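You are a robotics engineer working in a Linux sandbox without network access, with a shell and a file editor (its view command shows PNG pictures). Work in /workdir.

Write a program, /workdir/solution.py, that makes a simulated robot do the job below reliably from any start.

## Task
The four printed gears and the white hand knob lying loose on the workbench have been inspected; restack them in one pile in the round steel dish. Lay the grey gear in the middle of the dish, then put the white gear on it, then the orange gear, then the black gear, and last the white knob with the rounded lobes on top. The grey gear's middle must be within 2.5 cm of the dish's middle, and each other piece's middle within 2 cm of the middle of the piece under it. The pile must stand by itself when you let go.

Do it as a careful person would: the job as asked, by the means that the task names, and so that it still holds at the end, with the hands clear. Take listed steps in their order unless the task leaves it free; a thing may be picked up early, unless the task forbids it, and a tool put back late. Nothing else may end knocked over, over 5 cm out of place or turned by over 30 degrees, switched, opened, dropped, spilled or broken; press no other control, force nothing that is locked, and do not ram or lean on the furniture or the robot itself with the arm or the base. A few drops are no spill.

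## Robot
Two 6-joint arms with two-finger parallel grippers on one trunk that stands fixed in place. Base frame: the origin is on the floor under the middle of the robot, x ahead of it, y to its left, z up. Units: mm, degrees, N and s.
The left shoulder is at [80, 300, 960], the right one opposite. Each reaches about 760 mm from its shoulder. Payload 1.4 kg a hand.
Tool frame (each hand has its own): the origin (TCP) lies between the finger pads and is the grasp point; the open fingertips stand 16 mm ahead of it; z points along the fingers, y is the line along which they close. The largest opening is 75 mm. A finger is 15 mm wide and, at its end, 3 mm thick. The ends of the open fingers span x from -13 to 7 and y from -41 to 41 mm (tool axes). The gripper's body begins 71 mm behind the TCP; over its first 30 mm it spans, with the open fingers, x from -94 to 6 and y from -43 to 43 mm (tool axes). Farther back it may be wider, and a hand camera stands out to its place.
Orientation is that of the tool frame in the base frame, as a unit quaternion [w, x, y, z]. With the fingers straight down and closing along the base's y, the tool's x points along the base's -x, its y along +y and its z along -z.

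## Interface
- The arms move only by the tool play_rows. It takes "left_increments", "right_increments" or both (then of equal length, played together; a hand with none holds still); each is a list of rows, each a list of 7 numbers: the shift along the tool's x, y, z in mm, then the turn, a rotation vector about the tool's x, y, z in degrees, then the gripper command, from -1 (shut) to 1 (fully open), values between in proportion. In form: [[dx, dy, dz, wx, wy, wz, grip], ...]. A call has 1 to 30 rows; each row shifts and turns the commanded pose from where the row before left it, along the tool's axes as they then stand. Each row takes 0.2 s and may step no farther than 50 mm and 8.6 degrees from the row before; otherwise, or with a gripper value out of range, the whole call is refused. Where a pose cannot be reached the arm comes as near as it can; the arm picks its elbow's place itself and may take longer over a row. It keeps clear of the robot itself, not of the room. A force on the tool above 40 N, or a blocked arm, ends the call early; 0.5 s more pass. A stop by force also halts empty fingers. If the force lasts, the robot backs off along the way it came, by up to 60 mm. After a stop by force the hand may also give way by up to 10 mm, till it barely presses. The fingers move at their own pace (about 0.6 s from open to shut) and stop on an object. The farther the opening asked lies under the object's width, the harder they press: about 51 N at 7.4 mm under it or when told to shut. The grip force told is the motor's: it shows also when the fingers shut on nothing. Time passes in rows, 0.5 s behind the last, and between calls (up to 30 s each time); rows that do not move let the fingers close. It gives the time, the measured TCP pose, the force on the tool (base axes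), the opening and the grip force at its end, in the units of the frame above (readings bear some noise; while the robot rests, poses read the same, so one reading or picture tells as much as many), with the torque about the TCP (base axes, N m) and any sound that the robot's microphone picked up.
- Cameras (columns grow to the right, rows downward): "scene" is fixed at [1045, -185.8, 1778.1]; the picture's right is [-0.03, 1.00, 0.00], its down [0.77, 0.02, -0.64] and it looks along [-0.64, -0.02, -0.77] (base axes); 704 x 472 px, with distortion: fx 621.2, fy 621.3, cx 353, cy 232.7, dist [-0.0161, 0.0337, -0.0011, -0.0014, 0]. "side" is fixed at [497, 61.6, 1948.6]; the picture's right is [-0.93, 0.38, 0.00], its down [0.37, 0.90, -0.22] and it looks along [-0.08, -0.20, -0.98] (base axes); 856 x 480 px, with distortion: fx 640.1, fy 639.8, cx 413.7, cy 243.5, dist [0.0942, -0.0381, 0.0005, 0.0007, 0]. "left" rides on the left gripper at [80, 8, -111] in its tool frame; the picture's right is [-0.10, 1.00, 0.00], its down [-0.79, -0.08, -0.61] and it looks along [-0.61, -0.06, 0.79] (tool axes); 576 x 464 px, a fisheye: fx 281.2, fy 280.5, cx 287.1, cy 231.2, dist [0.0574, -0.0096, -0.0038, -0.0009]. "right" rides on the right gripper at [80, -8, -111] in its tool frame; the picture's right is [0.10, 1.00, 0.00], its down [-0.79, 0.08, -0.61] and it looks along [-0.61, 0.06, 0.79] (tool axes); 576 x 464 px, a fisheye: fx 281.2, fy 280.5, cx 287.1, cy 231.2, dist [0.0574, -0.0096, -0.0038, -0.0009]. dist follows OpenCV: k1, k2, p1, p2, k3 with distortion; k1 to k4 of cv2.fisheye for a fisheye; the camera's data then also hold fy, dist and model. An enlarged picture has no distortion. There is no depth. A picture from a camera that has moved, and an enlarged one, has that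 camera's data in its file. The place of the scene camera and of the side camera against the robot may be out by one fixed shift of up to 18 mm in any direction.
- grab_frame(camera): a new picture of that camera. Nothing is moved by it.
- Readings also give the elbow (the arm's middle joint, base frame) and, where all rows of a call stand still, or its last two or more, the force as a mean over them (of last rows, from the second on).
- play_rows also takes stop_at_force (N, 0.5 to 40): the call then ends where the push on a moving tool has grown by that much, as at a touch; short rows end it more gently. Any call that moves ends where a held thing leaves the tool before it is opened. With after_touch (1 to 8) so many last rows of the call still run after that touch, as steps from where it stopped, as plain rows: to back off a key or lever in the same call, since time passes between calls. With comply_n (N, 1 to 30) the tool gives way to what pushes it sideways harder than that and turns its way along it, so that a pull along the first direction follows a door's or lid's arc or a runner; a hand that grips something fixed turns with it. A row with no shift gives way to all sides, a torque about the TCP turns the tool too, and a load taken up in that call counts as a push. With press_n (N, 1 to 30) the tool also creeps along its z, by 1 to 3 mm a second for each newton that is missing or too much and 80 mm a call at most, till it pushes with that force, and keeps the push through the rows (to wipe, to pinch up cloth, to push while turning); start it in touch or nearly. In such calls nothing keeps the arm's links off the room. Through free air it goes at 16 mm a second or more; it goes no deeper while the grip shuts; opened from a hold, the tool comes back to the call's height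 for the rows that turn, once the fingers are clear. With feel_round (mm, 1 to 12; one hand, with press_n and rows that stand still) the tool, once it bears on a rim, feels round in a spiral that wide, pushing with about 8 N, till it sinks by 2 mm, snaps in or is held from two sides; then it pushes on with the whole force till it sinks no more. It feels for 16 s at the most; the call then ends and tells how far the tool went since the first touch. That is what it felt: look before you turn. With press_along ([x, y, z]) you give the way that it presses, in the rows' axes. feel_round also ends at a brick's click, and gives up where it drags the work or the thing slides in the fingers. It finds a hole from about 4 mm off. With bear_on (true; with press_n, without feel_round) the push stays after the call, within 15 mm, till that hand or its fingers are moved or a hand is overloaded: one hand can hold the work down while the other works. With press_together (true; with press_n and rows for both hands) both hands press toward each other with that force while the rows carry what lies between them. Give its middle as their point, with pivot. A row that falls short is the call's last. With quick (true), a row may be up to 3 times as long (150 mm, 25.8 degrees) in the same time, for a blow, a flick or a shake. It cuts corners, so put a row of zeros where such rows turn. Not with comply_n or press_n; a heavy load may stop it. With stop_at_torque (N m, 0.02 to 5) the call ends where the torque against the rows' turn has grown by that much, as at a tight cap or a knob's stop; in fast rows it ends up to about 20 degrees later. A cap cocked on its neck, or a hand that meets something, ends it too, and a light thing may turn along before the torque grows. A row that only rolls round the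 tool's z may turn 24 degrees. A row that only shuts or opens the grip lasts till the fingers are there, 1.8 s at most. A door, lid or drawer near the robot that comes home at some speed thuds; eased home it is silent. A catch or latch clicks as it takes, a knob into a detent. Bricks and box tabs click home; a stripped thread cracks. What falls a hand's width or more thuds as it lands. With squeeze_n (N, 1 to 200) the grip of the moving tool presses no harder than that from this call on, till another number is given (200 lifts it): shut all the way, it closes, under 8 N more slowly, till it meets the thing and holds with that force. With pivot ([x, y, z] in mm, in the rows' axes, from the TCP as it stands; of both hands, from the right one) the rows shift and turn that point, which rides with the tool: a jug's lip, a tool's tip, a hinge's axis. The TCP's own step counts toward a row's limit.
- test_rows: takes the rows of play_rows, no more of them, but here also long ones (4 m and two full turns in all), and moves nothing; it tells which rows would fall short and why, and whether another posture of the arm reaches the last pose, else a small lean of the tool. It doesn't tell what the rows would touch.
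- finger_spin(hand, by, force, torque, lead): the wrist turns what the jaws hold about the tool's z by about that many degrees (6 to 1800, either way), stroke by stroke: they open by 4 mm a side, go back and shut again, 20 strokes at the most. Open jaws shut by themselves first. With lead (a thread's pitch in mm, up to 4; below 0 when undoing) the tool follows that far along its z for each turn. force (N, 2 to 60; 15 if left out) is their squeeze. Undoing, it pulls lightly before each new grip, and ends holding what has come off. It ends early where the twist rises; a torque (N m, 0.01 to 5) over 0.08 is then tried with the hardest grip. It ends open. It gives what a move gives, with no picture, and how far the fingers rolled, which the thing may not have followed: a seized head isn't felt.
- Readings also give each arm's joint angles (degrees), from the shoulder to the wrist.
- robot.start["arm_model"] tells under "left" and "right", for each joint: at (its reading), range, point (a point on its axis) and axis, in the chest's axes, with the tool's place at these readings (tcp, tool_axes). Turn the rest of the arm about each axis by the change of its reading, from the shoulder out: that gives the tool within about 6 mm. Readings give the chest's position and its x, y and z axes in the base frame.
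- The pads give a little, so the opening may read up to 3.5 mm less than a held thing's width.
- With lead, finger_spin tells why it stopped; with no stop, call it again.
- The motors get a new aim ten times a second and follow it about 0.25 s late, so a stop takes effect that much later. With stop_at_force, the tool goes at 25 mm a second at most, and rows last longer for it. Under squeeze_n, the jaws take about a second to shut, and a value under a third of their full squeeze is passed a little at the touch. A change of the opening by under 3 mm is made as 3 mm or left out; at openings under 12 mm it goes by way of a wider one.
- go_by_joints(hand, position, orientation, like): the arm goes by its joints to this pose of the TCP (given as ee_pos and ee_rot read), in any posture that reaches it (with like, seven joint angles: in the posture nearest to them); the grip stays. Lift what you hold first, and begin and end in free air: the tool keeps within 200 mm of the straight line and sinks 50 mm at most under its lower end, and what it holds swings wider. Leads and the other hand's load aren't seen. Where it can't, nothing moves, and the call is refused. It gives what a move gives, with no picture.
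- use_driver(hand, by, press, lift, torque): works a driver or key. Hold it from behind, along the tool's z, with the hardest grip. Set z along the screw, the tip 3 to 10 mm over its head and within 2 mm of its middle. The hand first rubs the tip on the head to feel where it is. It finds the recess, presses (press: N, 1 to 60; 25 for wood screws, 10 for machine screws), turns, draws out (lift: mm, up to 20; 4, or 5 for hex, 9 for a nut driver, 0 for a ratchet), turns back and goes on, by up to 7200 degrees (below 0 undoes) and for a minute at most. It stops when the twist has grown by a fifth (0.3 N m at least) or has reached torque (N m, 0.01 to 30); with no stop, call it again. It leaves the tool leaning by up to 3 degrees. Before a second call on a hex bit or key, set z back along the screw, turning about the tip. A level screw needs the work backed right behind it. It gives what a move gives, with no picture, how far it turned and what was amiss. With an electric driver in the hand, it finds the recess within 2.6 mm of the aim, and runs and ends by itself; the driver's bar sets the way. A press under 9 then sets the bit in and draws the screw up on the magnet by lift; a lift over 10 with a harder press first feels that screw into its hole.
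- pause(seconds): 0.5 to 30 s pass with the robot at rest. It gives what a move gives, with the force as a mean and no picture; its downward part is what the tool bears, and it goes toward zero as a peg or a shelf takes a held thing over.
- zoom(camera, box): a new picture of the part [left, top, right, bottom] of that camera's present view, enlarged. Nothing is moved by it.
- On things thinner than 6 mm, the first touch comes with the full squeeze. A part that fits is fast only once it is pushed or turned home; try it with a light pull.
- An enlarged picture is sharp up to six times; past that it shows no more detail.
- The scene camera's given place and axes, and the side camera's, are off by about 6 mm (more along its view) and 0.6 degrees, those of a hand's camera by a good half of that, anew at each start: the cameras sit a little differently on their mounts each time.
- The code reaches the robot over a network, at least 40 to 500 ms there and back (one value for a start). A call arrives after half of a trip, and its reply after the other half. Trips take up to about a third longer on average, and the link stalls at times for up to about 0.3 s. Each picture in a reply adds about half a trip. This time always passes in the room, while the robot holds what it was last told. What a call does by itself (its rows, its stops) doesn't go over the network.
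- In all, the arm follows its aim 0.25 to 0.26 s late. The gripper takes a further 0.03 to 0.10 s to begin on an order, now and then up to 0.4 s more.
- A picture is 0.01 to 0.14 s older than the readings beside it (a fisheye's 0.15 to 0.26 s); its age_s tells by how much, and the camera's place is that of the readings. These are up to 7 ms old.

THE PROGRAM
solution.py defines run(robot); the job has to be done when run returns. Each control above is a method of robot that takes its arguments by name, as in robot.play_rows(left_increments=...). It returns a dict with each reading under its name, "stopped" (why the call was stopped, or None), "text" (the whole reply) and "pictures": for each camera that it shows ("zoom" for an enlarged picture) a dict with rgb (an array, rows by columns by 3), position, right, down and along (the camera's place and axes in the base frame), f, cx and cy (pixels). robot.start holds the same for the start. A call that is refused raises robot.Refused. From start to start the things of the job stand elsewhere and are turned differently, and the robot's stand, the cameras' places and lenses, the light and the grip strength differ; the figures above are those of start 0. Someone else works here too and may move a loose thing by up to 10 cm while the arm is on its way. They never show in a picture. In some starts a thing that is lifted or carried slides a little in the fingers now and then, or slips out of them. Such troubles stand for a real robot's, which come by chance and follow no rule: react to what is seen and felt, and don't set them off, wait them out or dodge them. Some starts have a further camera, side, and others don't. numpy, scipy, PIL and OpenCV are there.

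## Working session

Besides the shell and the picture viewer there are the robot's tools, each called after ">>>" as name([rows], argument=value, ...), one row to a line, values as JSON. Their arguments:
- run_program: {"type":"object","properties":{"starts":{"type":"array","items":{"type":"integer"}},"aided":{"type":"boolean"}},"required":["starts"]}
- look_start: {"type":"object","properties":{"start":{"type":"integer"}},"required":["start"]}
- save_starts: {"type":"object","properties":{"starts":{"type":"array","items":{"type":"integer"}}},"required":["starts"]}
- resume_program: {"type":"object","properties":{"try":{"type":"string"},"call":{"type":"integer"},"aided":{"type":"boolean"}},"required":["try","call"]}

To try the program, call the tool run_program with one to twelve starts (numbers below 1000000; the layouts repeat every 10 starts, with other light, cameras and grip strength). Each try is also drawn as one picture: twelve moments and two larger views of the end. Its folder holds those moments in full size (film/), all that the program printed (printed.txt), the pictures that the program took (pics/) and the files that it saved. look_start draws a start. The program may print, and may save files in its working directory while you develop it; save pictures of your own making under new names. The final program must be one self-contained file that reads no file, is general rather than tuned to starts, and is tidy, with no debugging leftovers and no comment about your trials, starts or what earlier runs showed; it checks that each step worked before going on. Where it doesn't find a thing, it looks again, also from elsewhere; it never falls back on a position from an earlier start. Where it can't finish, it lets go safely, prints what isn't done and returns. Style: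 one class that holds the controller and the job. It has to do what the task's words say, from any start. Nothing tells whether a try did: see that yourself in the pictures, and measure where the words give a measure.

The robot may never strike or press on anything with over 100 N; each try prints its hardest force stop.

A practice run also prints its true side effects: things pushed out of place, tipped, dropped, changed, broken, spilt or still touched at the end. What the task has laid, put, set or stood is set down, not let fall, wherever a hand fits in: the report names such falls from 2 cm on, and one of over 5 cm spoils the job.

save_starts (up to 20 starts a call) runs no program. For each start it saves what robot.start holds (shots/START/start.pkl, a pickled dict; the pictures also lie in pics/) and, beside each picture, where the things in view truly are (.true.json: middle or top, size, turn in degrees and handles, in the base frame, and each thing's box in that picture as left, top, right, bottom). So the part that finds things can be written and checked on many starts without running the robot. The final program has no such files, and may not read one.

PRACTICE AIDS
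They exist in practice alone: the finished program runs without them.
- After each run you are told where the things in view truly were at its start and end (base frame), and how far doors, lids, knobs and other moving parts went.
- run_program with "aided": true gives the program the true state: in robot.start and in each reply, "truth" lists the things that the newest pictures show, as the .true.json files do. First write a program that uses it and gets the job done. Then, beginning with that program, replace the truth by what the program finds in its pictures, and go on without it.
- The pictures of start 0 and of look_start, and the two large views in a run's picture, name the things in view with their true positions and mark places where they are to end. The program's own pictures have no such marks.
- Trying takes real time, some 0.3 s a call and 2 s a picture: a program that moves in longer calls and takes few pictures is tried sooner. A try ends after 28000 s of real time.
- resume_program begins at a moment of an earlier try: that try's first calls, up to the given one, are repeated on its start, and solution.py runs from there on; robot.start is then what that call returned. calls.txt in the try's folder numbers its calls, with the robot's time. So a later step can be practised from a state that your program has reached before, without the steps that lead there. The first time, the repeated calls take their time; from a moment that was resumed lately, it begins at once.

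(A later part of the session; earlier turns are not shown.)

```bash
cd /workdir && cat src/a_geom.py src/b_cam.py src/c_shape.py src/d_fit.py
```

```text
import functools
import itertools
import operator
from types import SimpleNamespace

import cv2
import numpy as np
from scipy.optimize import linear_sum_assignment
from scipy.spatial.transform import Rotation

UP = np.array([0.0, 0.0, 1.0])
BENCH = 920.0                 # height of the workbench top
TILE = 200.0                  # the bench is searched in squares of this size
TILES = np.array([(x, y, BENCH) for x in np.arange(300, 701, TILE) for y in np.arange(-700, 701, TILE)])
ORDER = ["grey gear", "white gear", "orange gear", "black gear", "knob"]
TINTS = {"grey gear": (-0.17, -0.23), "white gear": (0.18, -0.14),      # see gear_tint
         "orange gear": (-0.35, 0.21), "black gear": (-0.80, -0.20)}
FULL_GAP = 75.0
LEANS = (10, 16, 22, 28, 34, 39, 43, 47, 50, 53, 55, 57)      # degrees from straight down
IMPOSSIBLE = 20.0             # the cost of a pose that is out of reach or blocked
REGRIP_COST = 2.0             # what setting a piece down for a new grip has to save
FIRST = operator.itemgetter(0)


# ---------------------------------------------------------------- poses (4 x 4, mm)

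def unit(v):
    return v / (np.linalg.norm(v, axis=-1, keepdims=True) + 1e-12)


def turn(vector):
    """Rotation matrix of a rotation vector given in degrees."""
    return Rotation.from_rotvec(np.asarray(vector, float), degrees=True).as_matrix()


def turn_vector(matrix):
    return Rotation.from_matrix(matrix).as_rotvec(degrees=True)


def turn_between(a, b):
    """The smallest rotation that takes direction a to direction b."""
    return turn(unit(np.cross(a, b)) * angle_between(a, b))


def angle_between(a, b):
    return float(np.degrees(np.arctan2(np.linalg.norm(np.cross(a, b)), np.dot(a, b))))


def wrap(angle, period=360.0):
    return (angle + period / 2) % period - period / 2


def bearing(v):
    return float(np.degrees(np.arctan2(v[1], v[0])))


def make_pose(position=(0, 0, 0), rotation=np.eye(3)):
    pose = np.eye(4)
    pose[:3, :3], pose[:3, 3] = rotation, position
    return pose


def inverse(pose):
    return make_pose(-pose[:3, :3].T @ pose[:3, 3], pose[:3, :3].T)


def apply(pose, points):
    return np.asarray(points, float) @ pose[:3, :3].T + pose[:3, 3]


def shifted(pose, shift):
    return make_pose(pose[:3, 3] + shift, pose[:3, :3])


def turned(pose, rotation):
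    """The pose turned about its own origin by a rotation given in base axes."""
    return make_pose(pose[:3, 3], rotation @ pose[:3, :3])


def blend(a, b, share):
    rotation = a[:3, :3] @ turn(share * turn_vector(a[:3, :3].T @ b[:3, :3]))
    return make_pose(a[:3, 3] + share * (b[:3, 3] - a[:3, 3]), rotation)


def level_distance(a, b):
    return float(np.linalg.norm(a[:2, 3] - b[:2, 3]))


def heading_of(tool):
    return bearing(np.cross(tool[:3, 1], UP))


def unspun(pose):
    """The pose without its turn about its own z axis."""
    return make_pose(pose[:3, 3], turn_between(UP, pose[:3, 2]))


def tool_rotation(heading, lean):
    """Fingers that close along a level line and lean from straight down toward a heading."""
    return turn([0, 0, heading]) @ turn([0, -lean, 0]) @ np.diag([-1.0, 1.0, -1.0])


# ---------------------------------------------------------------- cameras

def camera_axes(picture):
    return np.array([picture["right"], picture["down"], picture["along"]], float)


def project(picture, points):
    """Pixel coordinates of base frame points."""
    local = (np.asarray(points, float) - picture["position"]) @ camera_axes(picture).T
    x, y, z = local[..., 0], local[..., 1], local[..., 2]
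    k = picture.get("dist")
    if picture.get("model") == "fisheye":
        r = np.hypot(x, y) + 1e-9
        t = np.arctan2(r, z)
        scale = t * np.polyval([k[3], k[2], k[1], k[0], 1], np.minimum(t, 1.4) ** 2) / r
        x, y = x * scale, y * scale
    else:
        x, y = x / np.maximum(z, 1.0), y / np.maximum(z, 1.0)
        if k is not None:
            r2 = np.minimum(x * x + y * y, 1.5)
            radial = np.polyval([k[4], k[1], k[0], 1], r2)
            x, y = (x * radial + 2 * k[2] * x * y + k[3] * (r2 + 2 * x * x),
                    y * radial + 2 * k[3] * x * y + k[2] * (r2 + 2 * y * y))
    return np.stack([picture["cx"] + picture["f"] * x,
                     picture["cy"] + picture.get("fy", picture["f"]) * y], -1)


def pixel_rays(view, pixels):
    """Rays of unit depth through pixels of a distortion-free view."""
    flat = (np.asarray(pixels, float) - [view["cx"], view["cy"]]) / view["f"]
    return flat @ camera_axes(view)[:2] + view["along"]


def in_frame(picture, pixels, margin=0):
    rows, columns = picture["rgb"].shape[:2]
    return np.all((pixels >= margin) & (pixels <= [columns - 1 - margin, rows - 1 - margin]), -1)


def sample(image, pixels):
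    """Bilinear samples of an image at a 2-D array of pixel coordinates."""
    return cv2.remap(image, pixels.astype(np.float32), None, cv2.INTER_LINEAR,
                     borderMode=cv2.BORDER_REPLICATE)


def aimed_view(picture, centre, half, scale):
    """Resamples a picture to an upright pinhole view of `half` mm around a point, at `scale` px/mm,
    and adds the structure tensor of its colour gradients."""
    position = np.asarray(picture["position"], float)
    along = unit(centre - position)
    right = unit(np.cross(along, [1e-3, 0, 1]))
    size = 2 * int(half * scale) + 1
    view = dict(position=position, right=right, down=np.cross(along, right), along=along,
                f=scale * np.linalg.norm(centre - position), cx=size // 2, cy=size // 2, scale=scale)
    grid = np.dstack(np.meshgrid(np.arange(size), np.arange(size)))
    pixels = project(picture, position + 100 * pixel_rays(view, grid))
    source = picture["rgb"].astype(np.float32)
    shrink = np.linalg.norm(pixels[size // 2, size // 2 + 1] - pixels[size // 2, size // 2])
    if shrink > 1.3:
        source = cv2.GaussianBlur(source, (0, 0), 0.4 * min(shrink, 10))
    view["rgb"] = sample(source, pixels)
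    view["valid"] = in_frame(picture, pixels, 1).astype(np.float32)
    tone = 16 * np.sqrt(cv2.GaussianBlur(view["rgb"], (0, 0), 0.8 + 0.15 * scale) + 4)
    gx, gy = (cv2.Sobel(tone, cv2.CV_32F, *order, scale=1 / 8) for order in ((1, 0), (0, 1)))
    view["tensor"] = np.dstack([(gx * gx).mean(2), (gx * gy).mean(2), (gy * gy).mean(2)])
    view["tensor"] *= view["valid"][..., None]
    energy = (view["tensor"][..., 0] + view["tensor"][..., 2])[view["valid"] > 0]
    view["grain"] = max(0.25, float(np.sqrt(np.percentile(energy, 35)))) if energy.size else 1.0
    return view


def edge_evidence(tensor, nx, ny, grain):
    """Gradient strength along a normal, and how far (0 to 1) it speaks for an edge with that normal."""
    xx, xy, yy = tensor[..., 0], tensor[..., 1], tensor[..., 2]
    across = np.maximum(xx * nx * nx + 2 * xy * nx * ny + yy * ny * ny, 0)
    return np.sqrt(across), across / (across + (3 * grain) ** 2) * (across / (xx + yy + 1e-9)) ** 3


# ---------------------------------------------------------------- shapes (origin: middle of the foot)

def outline(repeats, profile):
    """Polygon made of a repeated run of (degrees, radius) corners."""
    polar = np.array([(a + k * 360 / repeats, r) for k in range(repeats) for a, r in profile])
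    angles = np.radians(polar[:, 0])
    return polar[:, 1:] * np.c_[np.cos(angles), np.sin(angles)]


def circle(radius):
    return outline(int(np.clip(3 * radius, 16, 96)), [(0, radius)])


def line_samples(starts, ends, spacing=2.5):
    """Rows of point, direction and length for short pieces of straight lines."""
    rows = [np.zeros((0, 7))]
    for a, b in zip(starts, ends):
        length = np.linalg.norm(b - a)
        n = max(1, round(length / spacing))
        points = a + np.outer((np.arange(n) + 0.5) / n, b - a)
        rows.append(np.c_[points, np.tile([*unit(b - a), length / n], (n, 1))])
    return np.vstack(rows)


def ring_samples(polygon, height, spacing=2.5):
    corners = np.c_[polygon, np.full(len(polygon), height)]
    return line_samples(corners, np.roll(corners, -1, 0), spacing)


def make_piece(body, body_top, hub_radius, height, period, bore=None):
    """A flat body with a round hub on it."""
    prisms = [(body, 0.0, body_top), (circle(hub_radius), body_top, height)]
    rings = [ring_samples(polygon, z) for polygon, low, high in prisms for z in (low, high)]
    if bore:
        rings += [ring_samples(circle(bore), z) for z in (0.0, height)]
    radii = np.linalg.norm(body, axis=1)
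    profile = np.interp(np.radians(np.arange(-180, 180.5, 0.5)),
                        np.arctan2(body[:, 1], body[:, 0]), radii, period=2 * np.pi)
    return SimpleNamespace(prisms=prisms, edges=np.vstack(rings), profile=profile, radius=radii.max(),
                           core=radii.min(), body_top=body_top, hub_radius=hub_radius,
                           height=height, period=period)


def make_dish(rings, floor):
    """A dish that shows as (radius, height) rings: the rim, the wall's lower end outside, and inside."""
    edges = np.vstack([ring_samples(circle(radius), height, 5) for radius, height in rings])
    return SimpleNamespace(prisms=[], edges=edges, radius=rings[0][0], height=rings[0][1],
                           wall=(rings[1][0] + rings[2][0]) / 2, floor=floor, period=0)


GEAR = make_piece(outline(18, [(-6.3, 26.0), (-2.25, 30.95), (2.25, 30.95), (6.3, 26.0)]),
                  body_top=12.0, hub_radius=12.0, height=22.0, period=20, bore=4.9)
KNOB = make_piece(outline(6, [(a, 20.67 + 3.03 * np.cos(np.radians(6 * a))) for a in np.arange(-30, 30, 7.5)]),
                  body_top=13.8, hub_radius=9.0, height=27.8, period=60)
DISH = make_dish([(73.5, 42.0), (64.5, 10.5), (63.5, 11.2)], floor=14.0)
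SHAPES = {**dict.fromkeys(TINTS, GEAR), "knob": KNOB, "dish": DISH}
FINGER_OUTLINE = np.array([[9.5, 14.9, -38.4], [7.3, 6.3, -14.2], [7.2, 1.6, 12.8],
                           [4.2, 0.2, 16.5], [-7.7, 0.0, 15.1], [-36.9, 0.9, -20.4]])


def middle(shape, pose):
    return apply(pose, [0, 0, shape.height / 2])


def sight_lines(points, eye, pose, reach):
    """Points along the lines of sight from model points toward the eye, in a body's own frame."""
    back = inverse(pose)
    points, eye = apply(back, points), apply(back, eye)
    steps = np.r_[0.7:8:0.9, 8:reach:2.0]
    return (points[:, None] + unit(eye - points)[:, None] * steps[:, None]).transpose(2, 0, 1)


def hidden_by(shape, pose, points, eye):
    """Which points a piece or the dish hides from the eye."""
    if not shape.prisms:
        local, eye = apply(inverse(pose), points), apply(inverse(pose), eye)
        rays = unit(eye - local)
        at_rim = local + rays * ((shape.height - local[:, 2]) / np.maximum(rays[:, 2], 1e-3))[:, None]
        span = (at_rim - local)[:, :2]
        share = np.clip(-(local[:, :2] * span).sum(1) / ((span * span).sum(1) + 1e-9), 0, 1)
        nearest = np.linalg.norm(local[:, :2] + share[:, None] * span, axis=1)
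        within = np.linalg.norm(local[:, :2], axis=1) < shape.wall
        through_mouth = np.linalg.norm(at_rim[:, :2], axis=1) < shape.radius - 2
        behind = through_mouth | (nearest < shape.wall)
        return (local[:, 2] < shape.height - 1) & np.where(within, ~through_mouth, behind)
    x, y, z = sight_lines(points, eye, pose, 76)
    rim = shape.profile[np.rint(2 * np.degrees(np.arctan2(y, x))).astype(int) + 360]
    solid = np.hypot(x, y) < np.where(z < shape.body_top - 0.05, rim, shape.hub_radius) - 0.3
    return (solid & (z > 0.05) & (z < shape.height - 0.05)).any(1)


def hidden_by_fingers(tool, gap, points, eye):
    x, y, z = sight_lines(points, eye, tool, 110)
    back = 17 - z
    return ((back > 0) & (x < 8) & (x > -13 - 0.9 * back)
            & (abs(y) > gap / 2 - 1) & (abs(y) < gap / 2 + 5 + 0.45 * back)).any(1)


def visible_edges(shape, pose, eye, hide=None):
    """The edge samples of a shape, in its own frame, that the eye can see."""
    local_eye = apply(inverse(pose), eye)
    edges = [shape.edges]
    for polygon, low, high in shape.prisms:
        side = unit(np.roll(polygon, -1, 0) - polygon)
        facing = ((local_eye[:2] - polygon) * np.c_[side[:, 1], -side[:, 0]]).sum(1) > 0
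        sharp = (side * np.roll(side, 1, 0)).sum(1) < 0.6
        corners = polygon[(facing != np.roll(facing, 1)) | (facing & sharp)]
        for z in low + (high - low) * np.array([0.2, 0.5, 0.8]):
            edges.append(np.c_[corners, np.tile([z, *UP, (high - low) / 5], (len(corners), 1))])
    edges = np.vstack(edges)
    points = apply(pose, edges[:, :3])
    seen = ~hidden_by(shape, pose, points, eye)
    if hide is not None:
        seen[seen] = ~hide(points[seen], eye)
    return edges[seen]


def project_edges(view, edges, pose):
    """Pixels, image normals and image lengths of edge samples."""
    pixels = project(view, apply(pose, edges[:, :3]))
    along = project(view, apply(pose, edges[:, :3] + 0.1 * edges[:, 3:6])) - pixels
    return pixels, unit(along)[:, ::-1] * [1, -1], 10 * np.linalg.norm(along, axis=1) * edges[:, 6]


# ---------------------------------------------------------------- fitting shapes to pictures

def direction_maps(view, bins=8):
    """Edge evidence for each of a few edge directions, less what any direction would find there."""
    angles = np.arange(bins) * np.pi / bins
    maps = np.array([cv2.GaussianBlur(
        edge_evidence(view["tensor"], float(np.cos(a)), float(np.sin(a)), view["grain"])[1], (0, 0), 0.8)
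        for a in angles])
    return maps - 0.5 * np.roll(maps, bins // 2, 0) - 0.5 * maps.mean(0)


def slide_shape(view, shape, poses, reach, hide=None, peaks=1):
    """Slides the shape's edges across a view, by up to `reach` mm, from each of some poses.
    Returns the best places as (score, pose), best first."""
    span = int(reach * view["scale"])
    maps = np.pad(direction_maps(view), ((0, 0), (span, span), (span, span)))
    windows = np.lib.stride_tricks.sliding_window_view(maps, (2 * span + 1,) * 2, axis=(1, 2))
    found = []
    for pose in poses:
        pixels, normals, lengths = project_edges(view, visible_edges(shape, pose, view["position"], hide), pose)
        bins = np.rint(np.arctan2(normals[:, 1], normals[:, 0]) / np.pi * len(maps)).astype(int) % len(maps)
        score = np.zeros(windows.shape[-2:], np.float32)
        shares = (lengths / (lengths.sum() + 1e-9)).astype(np.float32)
        for i in np.flatnonzero(in_frame(view, pixels)):
            score += shares[i] * windows[bins[i], round(pixels[i, 1]), round(pixels[i, 0])]
        depth = (middle(shape, pose) - view["position"]) @ view["along"]
        for _ in range(peaks):
            _, best, _, at = cv2.minMaxLoc(score)
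            shift = (np.array(at) - span) @ camera_axes(view)[:2] * depth / view["f"]
            found.append((best, shifted(pose, shift)))
            cv2.circle(score, at, int(0.6 * shape.radius * view["scale"]), -1.0, -1)
    return sorted(found, key=lambda item: -item[0])


def match_edges(view, pixels, normals, window):
    """Offset along its normal, and evidence, of the picture's edge that suits each sample best."""
    offsets = np.arange(-np.ceil(window) - 1, np.ceil(window) + 1.5, 0.5)
    tensor = sample(view["tensor"], pixels[:, None] + normals[:, None] * offsets[:, None])
    strength, evidence = edge_evidence(tensor, normals[:, :1], normals[:, 1:], view["grain"])
    before, here, after = strength[:, :-4], strength[:, 2:-2], strength[:, 4:]
    peak = (here >= strength[:, 1:-3]) & (here > strength[:, 3:-1]) & (2 * here > before + after)
    evidence, offsets = evidence[:, 2:-2] * peak, offsets[2:-2]
    pick = np.arange(len(pixels)), np.argmax(evidence * here ** 0.3 * np.exp(-(offsets / window) ** 2), 1)
    fraction = (after - before)[pick] / (2 * np.maximum((2 * here - before - after)[pick], 1e-6))
    return offsets[pick[1]] + np.clip(fraction, -0.5, 0.5), evidence[pick]


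def align_edges(view, edges_at, pose, prior, slack, windows):
    """Moves a pose until the edges given by `edges_at(pose)` lie on those of the view. `slack` holds how
    far it may stray from the prior pose: mm along, then degrees about the base axes. Returns the pose
    and the share of the edges that the picture bears out."""
    support = 0.0
    for window in windows:
        edges = edges_at(pose)
        if len(edges) < 12:
            return pose, 0.0
        window = max(window * view["scale"], 1.5)
        for _ in range(3):
            pixels, normals, lengths = project_edges(view, edges, pose)
            offset, evidence = match_edges(view, pixels, normals, window)
            points = apply(pose, edges[:, :3])
            depth = (points - view["position"]) @ view["along"]
            slope = ((pixels - [view["cx"], view["cy"]]) * normals).sum(1)
            by_shift = np.c_[view["f"] * normals, -slope] @ camera_axes(view) / depth[:, None]
            jacobian = np.c_[by_shift, np.radians(np.cross(points - pose[:3, 3], by_shift))]
            weight = evidence * lengths / (1 + (offset / (0.4 * window)) ** 2) ** 2 / (view["scale"] * window)
            stray = np.r_[pose[:3, 3] - prior[:3, 3], turn_vector(turn_between(prior[:3, 2], pose[:3, 2]))]
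            stiffness = np.asarray(slack, float) ** -2
            step = np.linalg.solve((jacobian.T * weight) @ jacobian + np.diag(stiffness),
                                   jacobian.T @ (weight * offset) - stiffness * stray)
            pose = turned(shifted(pose, step[:3]), turn(step[3:]))
        shown = lengths * sample(view["valid"], pixels[None])[0] * in_frame(view, pixels)
        close = np.exp(-(offset / max(1.0, 0.45 * view["scale"])) ** 2)
        support = float((shown * evidence * close).sum() / max(shown.sum(), 0.6 * lengths.sum()))
    return pose, support


def spins(shape, count):
    """Turns about a shape's own axis that cover its symmetry."""
    return [make_pose(rotation=turn([0, 0, a])) for a in np.unique(np.arange(count) * shape.period / count)]


def fit_shape(picture, shape, guess, reach, depth=0.0, tilt=0.0, hide=None, slack=None):
    """Finds a shape within `reach` mm across the view, `depth` mm along it and `tilt` degrees of a
    guess. With no reach it only follows the shape from the guess. Returns the pose and its support."""
    eye, centre = np.asarray(picture["position"], float), middle(shape, guess)
    distance = np.linalg.norm(centre - eye)
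    extent = (shape.radius + 8) / np.sqrt(1 - min(0.7, shape.radius / distance)) + reach
    size = np.sqrt(GEAR.radius / shape.radius)
    slack = slack or [30, 30, 30, 4, 4, 30]

    def edges_at(pose):
        return visible_edges(shape, pose, eye, hide)

    starts = [guess]
    if reach:
        coarse = aimed_view(picture, centre, extent, 1.1 * size)
        depths = np.linspace(-depth, depth, 2 * round(depth / (0.06 * distance)) + 1) * (depth > 0.03 * distance)
        tilts = np.linspace(-tilt, tilt, 2 * round(tilt / 4) + 1)
        poses = [turned(shifted(guess, d * coarse["along"]), turn(t * coarse["right"])) @ spin
                 for d, t, spin in itertools.product(depths, tilts, spins(shape, 4 if shape is GEAR else 6))]
        starts = [pose for _, pose in slide_shape(coarse, shape, poses, reach, hide)[:5]]
    view = aimed_view(picture, centre, extent, 2.0 * size)
    pose, _ = max((align_edges(view, edges_at, start, guess, slack, np.array([3.0, 2.0, 1.2]) / size)
                   for start in starts), key=lambda fit: fit[1])
    view = aimed_view(picture, middle(shape, pose), extent - reach, 4.0 * size ** 2)
    return align_edges(view, edges_at, pose, guess, slack, np.array([1.2, 0.8, 0.5]) / size ** 2)


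def at_height(pose, shape, eye, height):
    """The pose slid along the line of sight until the shape's middle is at that height."""
    ray = middle(shape, pose) - eye
    return shifted(pose, ray * (height - middle(shape, pose)[2]) / ray[2])


def bench_candidates(picture, shapes, tiles):
    """For each shape, the places on the bench that look most like it, best first."""
    eye = np.asarray(picture["position"], float)
    found = [[] for _ in shapes]
    for tile in tiles[in_frame(picture, project(picture, tiles), -40) & ((tiles - eye) @ picture["along"] > 0)]:
        view = aimed_view(picture, tile + 12 * UP, 0.72 * TILE + DISH.radius, 0.75)
        for shape, places in zip(shapes, found):
            poses = [make_pose(tile) @ spin for spin in spins(shape, 4)]
            places += [(score, at_height(pose, shape, eye, BENCH + shape.height / 2))
                       for score, pose in slide_shape(view, shape, poses, 0.72 * TILE, peaks=5)]
    ranked = [[] for _ in shapes]
    for places, kept in zip(found, ranked):
        for score, pose in sorted(places, key=lambda place: -place[0])[:150]:
            if all(level_distance(pose, other) > 30 for _, other in kept):
                kept.append((score, pose))
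    return ranked


def colour_at(picture, points):
    """Log brightness and log red-to-blue ratio at each of the points that lie in the picture."""
    pixels = project(picture, points)
    rgb = sample(picture["rgb"], pixels[None])[0][in_frame(picture, pixels)] + 4.0
    return np.c_[np.log(rgb.mean(1)), np.log(rgb[:, 0] / rgb[:, 2])]


def gear_tint(picture, pose, bench_spots, hide=None):
    """The colour of a gear's face as against the wood around some spots of the bench."""
    eye = np.asarray(picture["position"], float)
    ring = np.vstack([circle(18), circle(22)])
    side = GEAR.body_top if (eye - pose[:3, 3]) @ pose[:3, 2] > 0 else 0.0
    face = apply(pose, np.c_[ring, np.full(len(ring), side)])
    seen = ~(hidden_by(GEAR, pose, face, eye) | (hide(face, eye) if hide else False))
    around = np.vstack([spot[:2] + circle(r) for spot in bench_spots for r in (50, 70)])
    wood = colour_at(picture, np.c_[around, np.full(len(around), BENCH)])
    wood = wood[wood @ [1, 2] >= np.median(wood @ [1, 2])]
    return np.median(colour_at(picture, face[seen] if seen.any() else face), 0) - np.median(wood, 0)


def finger_edges(gap):
    """Edge samples of the fingers' outline as the hand's camera sees it, in the tool frame."""
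    lines = [(FINGER_OUTLINE + [0, gap / 2, 0]) * [1, side, 1] for side in (1, -1)]
    return np.vstack([line_samples(line[:-1], line[1:], 2.0) for line in lines])


def fit_fingers(picture, tool, gap):
    """The tool's pose as the picture of its own camera shows it, and the support."""
    view, edges = aimed_view(picture, tool[:3, 3], 60, 4.0), finger_edges(gap)
    starts = [shifted(tool, np.array(offset) @ camera_axes(view))
              for offset in itertools.product((-3, 0, 3), (-3, 0, 3), (-8, 0, 8))]
    return max((align_edges(view, lambda _: edges, start, tool, [6, 6, 6, 0.2, 0.2, 0.2], (2.5, 1.2, 0.6))
                for start in starts), key=lambda fit: fit[1])
```

```bash
cd /workdir && cat src/e_kin.py src/f_plan.py src/z_dbg.py build.sh ed.py show.py t16.py; ls runs
```

```text
# ---------------------------------------------------------------- arm kinematics

def make_linkage(model, chest):
    """Reduces the robot's arm model to a turning column, two links and a three-axis wrist."""
    moving = [i for i, (low, high) in enumerate(model["range"]) if high > low]
    points = apply(chest, np.array(model["point"])[moving])
    axes = np.array(model["axis"])[moving] @ chest[:3, :3].T
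    tool = chest @ make_pose(model["tcp"], np.array(model["tool_axes"]).T)
    wrist = points[5] + axes[5] * ((points[4] - points[5]) @ axes[5])
    across = unit(np.cross(UP, wrist - points[0]))
    natural = [UP, across, across, across, np.cross(across, tool[:3, 2]), tool[:3, 2]]
    linkage = SimpleNamespace(
        column=np.r_[points[0, :2], points[1, 2]], offset=np.linalg.norm((points[1] - points[0])[:2]),
        lengths=np.linalg.norm([points[2] - points[1], points[3] - points[2], wrist - points[3]], axis=1),
        wrist=apply(inverse(tool), wrist), signs=np.sign((axes * natural).sum(1)), zero=np.zeros(6),
        limits=np.array(model["range"])[moving])
    linkage.zero = np.array(model["at"])[moving] - joint_angles(linkage, tool)[0]
    return linkage


def joint_angles(linkage, tool):
    """The joint angles of the elbow-up posture, and the mm by which the arm could stretch farther."""
    upper, fore, hand = linkage.lengths
    wrist, z = apply(tool, linkage.wrist) - linkage.column, tool[:3, 2]
    swing = np.arctan2(wrist[1], wrist[0])
    out, across = np.array([np.cos(swing), np.sin(swing), 0]), np.array([-np.sin(swing), np.cos(swing), 0])
    pitch = np.arctan2(z @ out, z[2]) % (2 * np.pi)
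    r, h = wrist @ out - linkage.offset - hand * np.sin(pitch), wrist[2] - hand * np.cos(pitch)
    elbow = np.arccos(np.clip((r * r + h * h - upper ** 2 - fore ** 2) / (2 * upper * fore), -1, 1))
    shoulder = np.arctan2(r, h) - np.arctan2(fore * np.sin(elbow), upper + fore * np.cos(elbow))
    hinge = out * np.cos(pitch) - UP * np.sin(pitch)
    angles = [swing, shoulder, elbow, pitch - shoulder - elbow, -np.arcsin(np.clip(z @ across, -1, 1)),
              np.arctan2(-hinge @ tool[:3, 1], hinge @ tool[:3, 0])]
    return linkage.zero + linkage.signs * np.degrees(angles), upper + fore - np.hypot(r, h)


def tool_pose(linkage, angles):
    swing, shoulder, elbow, bend, sway, roll = (angles - linkage.zero) * linkage.signs
    pitches = np.radians(np.cumsum([shoulder, elbow, bend]))
    wrist = [linkage.offset + linkage.lengths @ np.sin(pitches), 0, linkage.lengths @ np.cos(pitches)]
    rotation = turn([0, 0, swing]) @ Rotation.from_euler(
        "YXZ", [shoulder + elbow + bend, sway, roll], degrees=True).as_matrix()
    return make_pose(linkage.column + turn([0, 0, swing]) @ wrist - rotation @ linkage.wrist, rotation)


def within_reach(linkage, tool, spare=2.0):
    """The pose itself, or one near it that keeps a little room to the ends of the arm's travel."""
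    for _ in range(4):
        angles, stretch = joint_angles(linkage, tool)
        tool = shifted(tool, max(0.0, spare - stretch) * unit((linkage.column - tool[:3, 3]) * [1, 1, 0]))
    return tool_pose(linkage, np.clip(angles, linkage.limits[:, 0] + 2, linkage.limits[:, 1] - 2))


def pose_error(tool, goal):
    return np.r_[goal[:3, 3] - tool[:3, 3], turn_vector(goal[:3, :3] @ tool[:3, :3].T)]


def fine_step(linkage, angles, error):
    """Joint steps for a small move that spare the shoulder, which sticks and slips the most. The turn
    about the elbow's axis is what gives way for it."""
    tool = tool_pose(linkage, angles)
    jacobian = np.array([pose_error(tool, tool_pose(linkage, angles + 0.1 * joint)) for joint in np.eye(6)]).T / 0.1
    weights = np.eye(6)
    weights[3:, 3:] -= 0.85 * np.outer(jacobian[3:, 2], jacobian[3:, 2])
    weighted = weights @ jacobian * [1, 0, 1, 1, 1, 1]
    return np.linalg.solve(weighted.T @ weighted + 1e-3 * np.eye(6), weighted.T @ weights @ error)


# ---------------------------------------------------------------- room for the hand

@functools.lru_cache
def hand_points(side, gap):
    """Points on the outside of the hand, in the tool frame: fingers, body, camera strut and camera."""
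    y = gap / 2
    lines = [[(7.5, y + 2, 15), (10, y + 15, -38), (6, 45, -71), (6, 50, -101), (6, 0, -101), (6, 0, -71)],
             [(-8, y + 2, 15), (-94, 45, -71)], [(-5, 0, -101), (-5, 0, -200)]]
    lines = [np.array(line, float) * [1, mirror, 1] for line in lines for mirror in (1, -1)]
    lines.append(np.array([(0, 0, -128), (88, 8 * side, -120)], float))
    camera = make_pose((86, 8.6 * side, -119), turn([0, 0, 6 * side]) @ turn([0, -38, 0]))
    housing = apply(camera, list(itertools.product((-13, 13), (-13, 0, 13), (-10, 10))))
    return np.vstack([line_samples(line[:-1], line[1:], 9)[:, :3] for line in lines]
                     + [line[:1] for line in lines] + [housing])


def obstacle(shape, pose):
    """An upright tube that contains a thing: x, y, inner and outer radius, height of the top."""
    if shape is DISH:
        return [*pose[:2, 3], shape.wall - 2, shape.radius + 3, pose[2, 3] + DISH.height]
    return [*middle(shape, pose)[:2], -np.inf, shape.radius, apply(pose, shape.edges[:, :3])[:, 2].max()]


def obstacle_gaps(points, obstacles):
    """How far each point lies beside, and above, each obstacle."""
    distance = np.linalg.norm(points[:, None, :2] - obstacles[:, :2], axis=2)
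    return np.maximum(distance - obstacles[:, 3], obstacles[:, 2] - distance), points[:, 2:] - obstacles[:, 4]


def clearance(points, obstacles):
    return float(np.maximum(*obstacle_gaps(points, obstacles)).min(initial=100.0))


def lift_to_clear(points, obstacles, margin):
    beside, above = obstacle_gaps(points, obstacles)
    return float((margin - above)[beside < margin].max(initial=0.0))


def hub_grip(shape, heading, lean):
    """The tool's pose for gripping the hub of a piece that stands at the origin, fingertips on its face."""
    rotation, slope = tool_rotation(heading, lean), np.tan(np.radians(lean))
    ahead = min(2 * (1 / slope - slope), 7 * np.cos(np.radians(lean)))
    corner = shape.body_top * UP - turn([0, 0, heading]) @ [ahead, 0, 0]
    return make_pose(corner - rotation @ [6.5, 0, 15.5], rotation)


def hub_share(shape, in_hand):
    """The share of a piece's hub, by height, that lies between the finger pads."""
    x, _, z = apply(in_hand, np.outer(np.linspace(shape.body_top, shape.height, 20), UP)).T
    return float(np.mean((x < 7) & (z < 15.5) & (x > -7 - 0.8 * (15.5 - z))))


def hub_press(point, heading, lean, roll):
    """The pose of a tool, rolled onto its side for a longer reach, whose shut fingertips rest on a point."""
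    rotation = tool_rotation(heading, lean) @ turn([0, 0, roll])
    return make_pose(point - rotation @ [3, 2.5 * np.sign(roll), 14], rotation)


def tightness(room, comfortable):
    """A cost that is 1 at a comfortable amount of room and rises steeply as the room runs out."""
    return (comfortable / max(room, 1.0)) ** 2 + 10 * max(0.0, 1.0 - room)


def arm_balls(linkage, tool):
    """Centres of balls, about 50 mm in radius, that fill an arm."""
    swing, shoulder, elbow = ((joint_angles(linkage, tool)[0] - linkage.zero) * linkage.signs)[:3]
    pitches = np.radians([shoulder, shoulder + elbow])
    links = linkage.lengths[:2, None] * np.c_[np.sin(pitches), [0, 0], np.cos(pitches)]
    joints = np.vstack([linkage.column, linkage.column + np.cumsum(links, 0) @ turn([0, 0, swing]).T,
                        apply(tool, [linkage.wrist, [-35, 0, -55]])])
    return np.vstack([line_samples(joints[:-1], joints[1:], 25)[:, :3], joints])


def sight_gaps(balls, points, eye):
    """For each point, how near its line of sight comes to the centre of any ball."""
    return np.linalg.norm(np.cross(unit(points - eye)[:, None], balls - eye), axis=2).min(1)




import pickle,time,traceback
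np.set_printoptions(precision=1,suppress=True,linewidth=200)
class Dbg(GearStacker):
    def __init__(s,robot):
        s.f=open('log.txt','w');s.notes=[];s.nudges=[];s.truth=robot.start.get('truth');s.n=0
        for m in('play_rows','zoom','grab_frame','go_by_joints','pause'):
            def w(f):
                def g(**k):
                    s.n+=1;r=f(**k)
                    if r.get('truth') and k.get('camera')=='scene' and 'box' not in k: s.truth=r['truth'];s.log('TRUTH',[(*map(int,t['centre']),t['tilt']) for t in s.truth if t['name'][:7] in('printed','scrap d')])
                    if r.get('stopped'): s.log('STOPPED',r['stopped'],r['text'][:300])
                    return r
                return g
            setattr(s,'_'+m,w(getattr(robot,m)))
        super().__init__(SimpleNamespace(start=robot.start,Refused=robot.Refused,play_rows=s._play_rows,zoom=s._zoom,grab_frame=s._grab_frame,go_by_joints=s._go_by_joints,pause=s._pause))
    def log(s,*a): print(s.n,round(s.reading['clock']),*a,file=s.f,flush=True)
    def note(s,tag,name,pic,pose,support):
        if tag=='setback':
            s.log('SETBACK',traceback.format_exc().splitlines()[-1]);s.overview('scene');return
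        arm=[a for a in s.arms if pic is not None and np.linalg.norm(pic['position']-s.tool(a)[:3,3])<200]
        ex=''
        if tag=='plan': ex=f'lean {angle_between(pose[:3,2],-UP):.0f} head {bearing(pose[:3,2]):.0f}'
        elif tag=='load': ex=f'inhand {apply(inverse(s.tool(arm[0])),apply(pose,[0,0,17]))} tilt {turn_vector(turn_between(UP,pose[:3,2]))[:2]} gap {s.gap(arm[0])}'
        elif pic is not None and name in s.poses: ex=f'd {pose[:3,3]-s.poses[name][:3,3]} tilt {turn_vector(turn_between(UP,pose[:3,2]))[:2]}'
        s.log(tag,name,pose[:3,3],round(float(support),2),ex,f'#{len(s.notes)}' if pic is not None and name else '')
        if pic is not None and name:
            e=visible_edges(SHAPES[name],pose,np.asarray(pic['position'],float),s.screens(name,arm[0] if arm else None))
            s.notes.append(dict(tag=tag,name=name,pic=dict(pic,rgb=cv2.imencode('.png',pic['rgb'])[1]),pose=pose,support=support,edges=e,poses=dict(s.poses),n=s.n,
                arm=arm and dict(tool=s.tool(arm[0]),gap=s.gap(arm[0]),load=arm[0].load,in_hand=arm[0].in_hand)))
    def nudge(s,arm,error):
        t=s.tool(arm);super().nudge(arm,error);s.log('   nudge',error[:3],'got',pose_error(t,s.tool(arm))[:3],'F',s.reading[arm.name+'_ft_force'],'J3',s.reading[arm.name+'_joint angles'][3])
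    def move(s,arm,*w,**k):
        super().move(arm,*w,**k);s.log('  move',arm.name,w[-1][:3,3],'err',-pose_error(s.tool(arm),w[-1]))
def run(robot):
    d=Dbg(robot)
    try: d.run()
    except Exception: print(traceback.format_exc()[-600:])
    pickle.dump(d.nudges,open('nudges.pkl','wb'));pickle.dump(d.notes,open('notes.pkl','wb'));print('pile',len(d.pile),'calls',d.n)
#!/bin/sh
# dev build (with logging subclass); "./build.sh final" strips the notes
cd /workdir
if [ "$1" = final ]; then cat src/[a-n]_*.py | python3 -c "
import sys,re
s=sys.stdin.read()
s=s.replace('    def note(self, *args):\n        pass\n\n','')
s=re.sub(r'^ *self\.note\(.*\n','',s,flags=re.M)
sys.stdout.write(s)" > solution.py
else cat src/[a-z]_*.py > solution.py; fi
python3 -c "import ast;ast.parse(open('solution.py').read())"; python3 -m pyflakes solution.py 2>/dev/null; wc -l solution.py
def sub(p,*pairs):
    p='/workdir/src/'+p;s=open(p).read()
    for a,b in zip(pairs[::2],pairs[1::2]):
        assert s.count(a)==1,(s.count(a),a);s=s.replace(a,b)
    open(p,'w').write(s)
def fn(p,name,new):
    """replace a whole function/method"""
    import re
    p='/workdir/src/'+p;s=open(p).read()
    m=re.search(r'^( *)def '+name+r'\(.*\n(?:\1 .*\n|\n(?=\1 ))*',s,flags=re.M);assert m,name
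    e=m.end()
    if not new:
        while s[e:e+1]=='\n': e+=1
    open(p,'w').write(s[:m.start()]+new.lstrip('\n')+s[e:])
from lib import *
# show.py rundir idx...  -> v/m.png
def notes(d):
    N=pickle.load(open(glob.glob(f'/workdir/runs/{d}/**/notes.pkl',recursive=True)[0],'rb'))
    for e in N: e['pic']['rgb']=cv2.imdecode(e['pic']['rgb'],1)
    return N
def dn(e,i,W=330):
    S=SHAPES[e['name']];half=S.radius*1.7
    v=aimed_view(e['pic'],middle(S,e['pose']),half,W/2/half);im=np.ascontiguousarray((255*(v['rgb'][:,:,::-1]/255)**.7).astype(np.uint8))
    for p in project(v,apply(e['pose'],e['edges'][:,:3])): cv2.circle(im,(int(p[0]*16),int(p[1]*16)),8,(0,0,255),-1,cv2.LINE_AA,4)
    cv2.putText(im,f"{i} {e['tag']} {e['name']} {e['support']:.2f}",(3,14),0,.45,(0,255,255),1);return cv2.resize(im,(W,W))
if __name__=='__main__':
    N=notes(sys.argv[1]);I=[]
    for a in sys.argv[2:]:
        I+=list(range(len(N))[slice(*[int(x) if x else None for x in a.split(':')])]) if ':' in a else [int(a)]
    sheet([dn(N[i],i) for i in I],min(4,len(I)))
import re,glob,sys,numpy as np
V=lambda s:np.array(s.split(),float)
for d in sorted(glob.glob(f'runs/{sys.argv[1]}_*')):
    T=open(d+'/log.txt').read();out=d[9:]
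    for n in('grey','white','orange','black','knob'):
        H=[V(x) for x in re.findall(r'load '+n+r'.*inhand \[(.*?)\]',T)]
        if H: out+=f' | {H[0][[0,2]]} {np.linalg.norm(H[-1]-H[0]):.1f}'
    print(out,'under',[round(float(np.linalg.norm(V(x)[:2])),1) for x in re.findall(r'under .* d \[(.*?)\]',T)])
002_start0
003_start0
003_start1
003_start11
003_start13
003_start2
003_start3
003_start4
003_start5
003_start6
003_start7
003_start8
003_start9
004_start15
004_start9
005_start5
005_start8
007_start2
007_start4
008_start0
008_start1
008_start10
008_start11
008_start12
008_start13
008_start3
008_start5
008_start6
008_start7
008_start8
008_start9
009_start12
010_start8
011_start8
```

```bash
cd /workdir && sed -n 205,345p src/n_ctl.py
```

```text
        return hide

    # ---- finding things with the fixed cameras

    def find_on_bench(self, camera, name, guess, reach):
        """Looks closely for a thing that stands on the bench near a guess. Returns its pose or None."""
        shape = SHAPES[name]
        picture = self.close_up(camera, middle(shape, guess), shape.radius + reach + 30)
        pose, support = fit_shape(picture, shape, guess, reach, hide=self.screens(name), slack=[30, 30, 5, 1, 1, 30])
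        self.note("bench", name, picture, pose, support)
        if support < 0.36:
            return None
        pose = turned(pose, turn_between(pose[:3, 2], UP))
        on_bench, in_dish = (at_height(pose, shape, picture["position"], level + shape.height / 2)
                             for level in (BENCH, BENCH + DISH.floor))
        if shape is not DISH and "dish" in self.poses and level_distance(in_dish, self.poses["dish"]) < DISH.wall:
            return in_dish
        self.bench_spots.append(on_bench[:2, 3])
        return on_bench

    def is_known(self, pose, eye):
        """Whether the line of sight to a pose leads to a piece that is in the map already."""
        middles = [middle(SHAPES[name], self.poses[name]) for name in ORDER if name in self.poses]
        return bool(middles) and sight_gaps(np.array(middles), middle(GEAR, pose)[None], eye)[0] < 22

    def search(self, camera):
        """Adds to the map those missing things that a camera shows on the bench."""
        if camera == "side" and self.poses:
            name, known = min(self.poses.items(), key=lambda item: item[1][2, 3])
            seen = self.find_on_bench(camera, name, known, 40)
            if seen is not None:
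                self.cameras[camera] += (known - seen)[:3, 3]
        picture = self.overview(camera)
        dishes, knobs, gears = bench_candidates(picture, [DISH, KNOB, GEAR], TILES)
        for names, candidates in ((["dish"], dishes[:3]), (["knob"], knobs[:4]), (list(TINTS), gears[:10])):
            names = [name for name in names if name not in self.poses]
            found = []
            for _, guess in candidates:
                if len(found) < len(names) and (names == ["dish"] or not self.is_known(guess, picture["position"])):
                    pose = self.find_on_bench(camera, names[0], guess, 12)
                    if pose is not None and all(level_distance(pose, other) > 35 for other in found):
                        found.append(pose)
            misfit = np.zeros((len(found), len(names)))
            if found and names[0] in TINTS:
                spots = [pose[:3, 3] for pose in found]
                tints = np.array([gear_tint(picture, pose, spots, self.screens(None)) for pose in found])
                misfit = (((tints[:, None] - [TINTS[name] for name in names]) / [0.12, 0.07]) ** 2).sum(2)
            for i, j in zip(*linear_sum_assignment(misfit)):
                self.poses[names[j]] = found[i]

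    def check_pile(self):
        """Takes the pieces off the record that are no longer seen on the pile."""
        while self.pile:
            name = self.pile[-1]
            shape, known = SHAPES[name], self.poses[name]
            for camera in self.cameras:
                picture = self.close_up(camera, middle(shape, known), 70)
                pose, support = fit_shape(picture, shape, known, 12, hide=self.screens(name), slack=[30, 30, 5, 1, 1, 30])
                self.note("pile", name, picture, pose, support)
                if support > 0.3:
                    return
            del self.poses[self.pile.pop()]

    def survey(self):
        """Draws the arms back and makes a fresh map."""
        earlier = self.poses
        for choice in range(3):
            for arm in self.arms:
                if arm.load and choice:
                    self.set_aside(arm, arm.origin)
                if arm.load:
                    self.travel(arm, shifted(self.plan_release(arm, arm.origin)[1], 60 * UP))
                elif choice or not arm.parked:
                    self.park(arm, choice)
            self.check_pile()
            earlier, self.poses = self.poses, {name: self.poses[name] for name in self.pile}
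            held = [arm.load for arm in self.arms if arm.load]
            wanted = ["dish"] if held else list(SHAPES) if choice < 2 else ["dish"] + ORDER[:len(self.pile) + 1]
            for camera in self.cameras:
                if any(name not in self.poses for name in wanted):
                    self.search(camera)
            missing = [name for name in wanted if name not in self.poses]
            self.poses = {name: pose for name, pose in {**earlier, **self.poses}.items() if name not in held}
            if not missing:
                return
        raise RuntimeError("not found: " + ", ".join(missing))

    # ---- looking with the hands' cameras

    def calibrate(self, arm, picture):
        """Corrects where the camera sits on the hand by the outline of the fingers."""
        tool = self.tool(arm)
        seen, support = fit_fingers(picture, tool, self.gap(arm))
        self.note("fingers", None, picture, inverse(tool) @ seen, support)
        if support > max(0.55, arm.mount_support):
            arm.mount, arm.mount_support = inverse(seen) @ tool @ arm.mount, support
        return self.placed(arm.name, picture)

    def hand_picture(self, arm, name=None, radius=55.0):
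        """A close picture of the fingertips and a thing of the map, once the arm has come to rest."""
        self.reading = self.robot.pause(seconds=0.5)
        centres = [self.tool(arm)[:3, 3]]
        if name:
            spread = circle(max(1.0, SHAPES[name].radius - 35))
            centres += list(middle(SHAPES[name], self.poses[name]) + np.pad(spread, ((0, 0), (0, 1))))
        return self.close_up(arm.name, centres, radius)

    def locate(self, arm, picture, name, reach):
        """Corrects where the hand is in the map by how its camera sees a thing of the map."""
        shape, known, tool = SHAPES[name], self.poses[name], self.tool(arm)
        slack = [30, 30, 30, 0.3, 0.3, 30] if shape is DISH else None
        seen, support = fit_shape(picture, shape, known, reach, depth=reach, tilt=4 * (reach > 20 and shape is not DISH),
                                  hide=self.screens(name, arm), slack=slack)
        self.note("locate", name, picture, seen, support)
        if support < 0.28 or angle_between(seen[:3, 2], known[:3, 2]) > 10:
            raise RuntimeError(f"the {name} is not where it was")
        rotation = turn_between(seen[:3, 2], known[:3, 2])
        tool = make_pose(known[:3, 3] + rotation @ (tool[:3, 3] - seen[:3, 3]), rotation @ tool[:3, :3])
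        read = self.read_pose(arm)
        arm.shift, arm.twist = tool[:3, 3] - read[:3, 3], make_pose(rotation=read[:3, :3].T @ tool[:3, :3])
        self.poses[name] = make_pose(known[:3, 3], rotation @ seen[:3, :3])
        return self.placed(arm.name, picture)

    def inspect_load(self, arm, picture):
        """Measures how the held piece sits in the fingers."""
        tool = self.tool(arm)
        seen, support = fit_shape(picture, SHAPES[arm.load], tool @ arm.in_hand, 6, tilt=8,
                                  hide=self.screens(arm.load, arm), slack=[10, 10, 10, 10, 10, 30])
        self.note("load", arm.load, picture, seen, support)
        if support < 0.28:
            raise RuntimeError(f"the {arm.load} is not seen in the fingers")
        arm.in_hand = inverse(tool) @ seen

    # ---- planning

    def awkwardness(self, arm, tool, bulk, obstacles, care):
        """The cost of working at a pose: under 2 with room to spare, over 20 where it is out of reach or
        blocked. A stretched arm places the tool less well, which counts `care` times."""
        angles, stretch = joint_angles(arm.linkage, self.as_read(arm, shifted(tool, 8 * UP)))
        travel_left = np.minimum(angles - arm.linkage.limits[:, 0], arm.linkage.limits[:, 1] - angles).min()
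        points = apply(tool, bulk)
```

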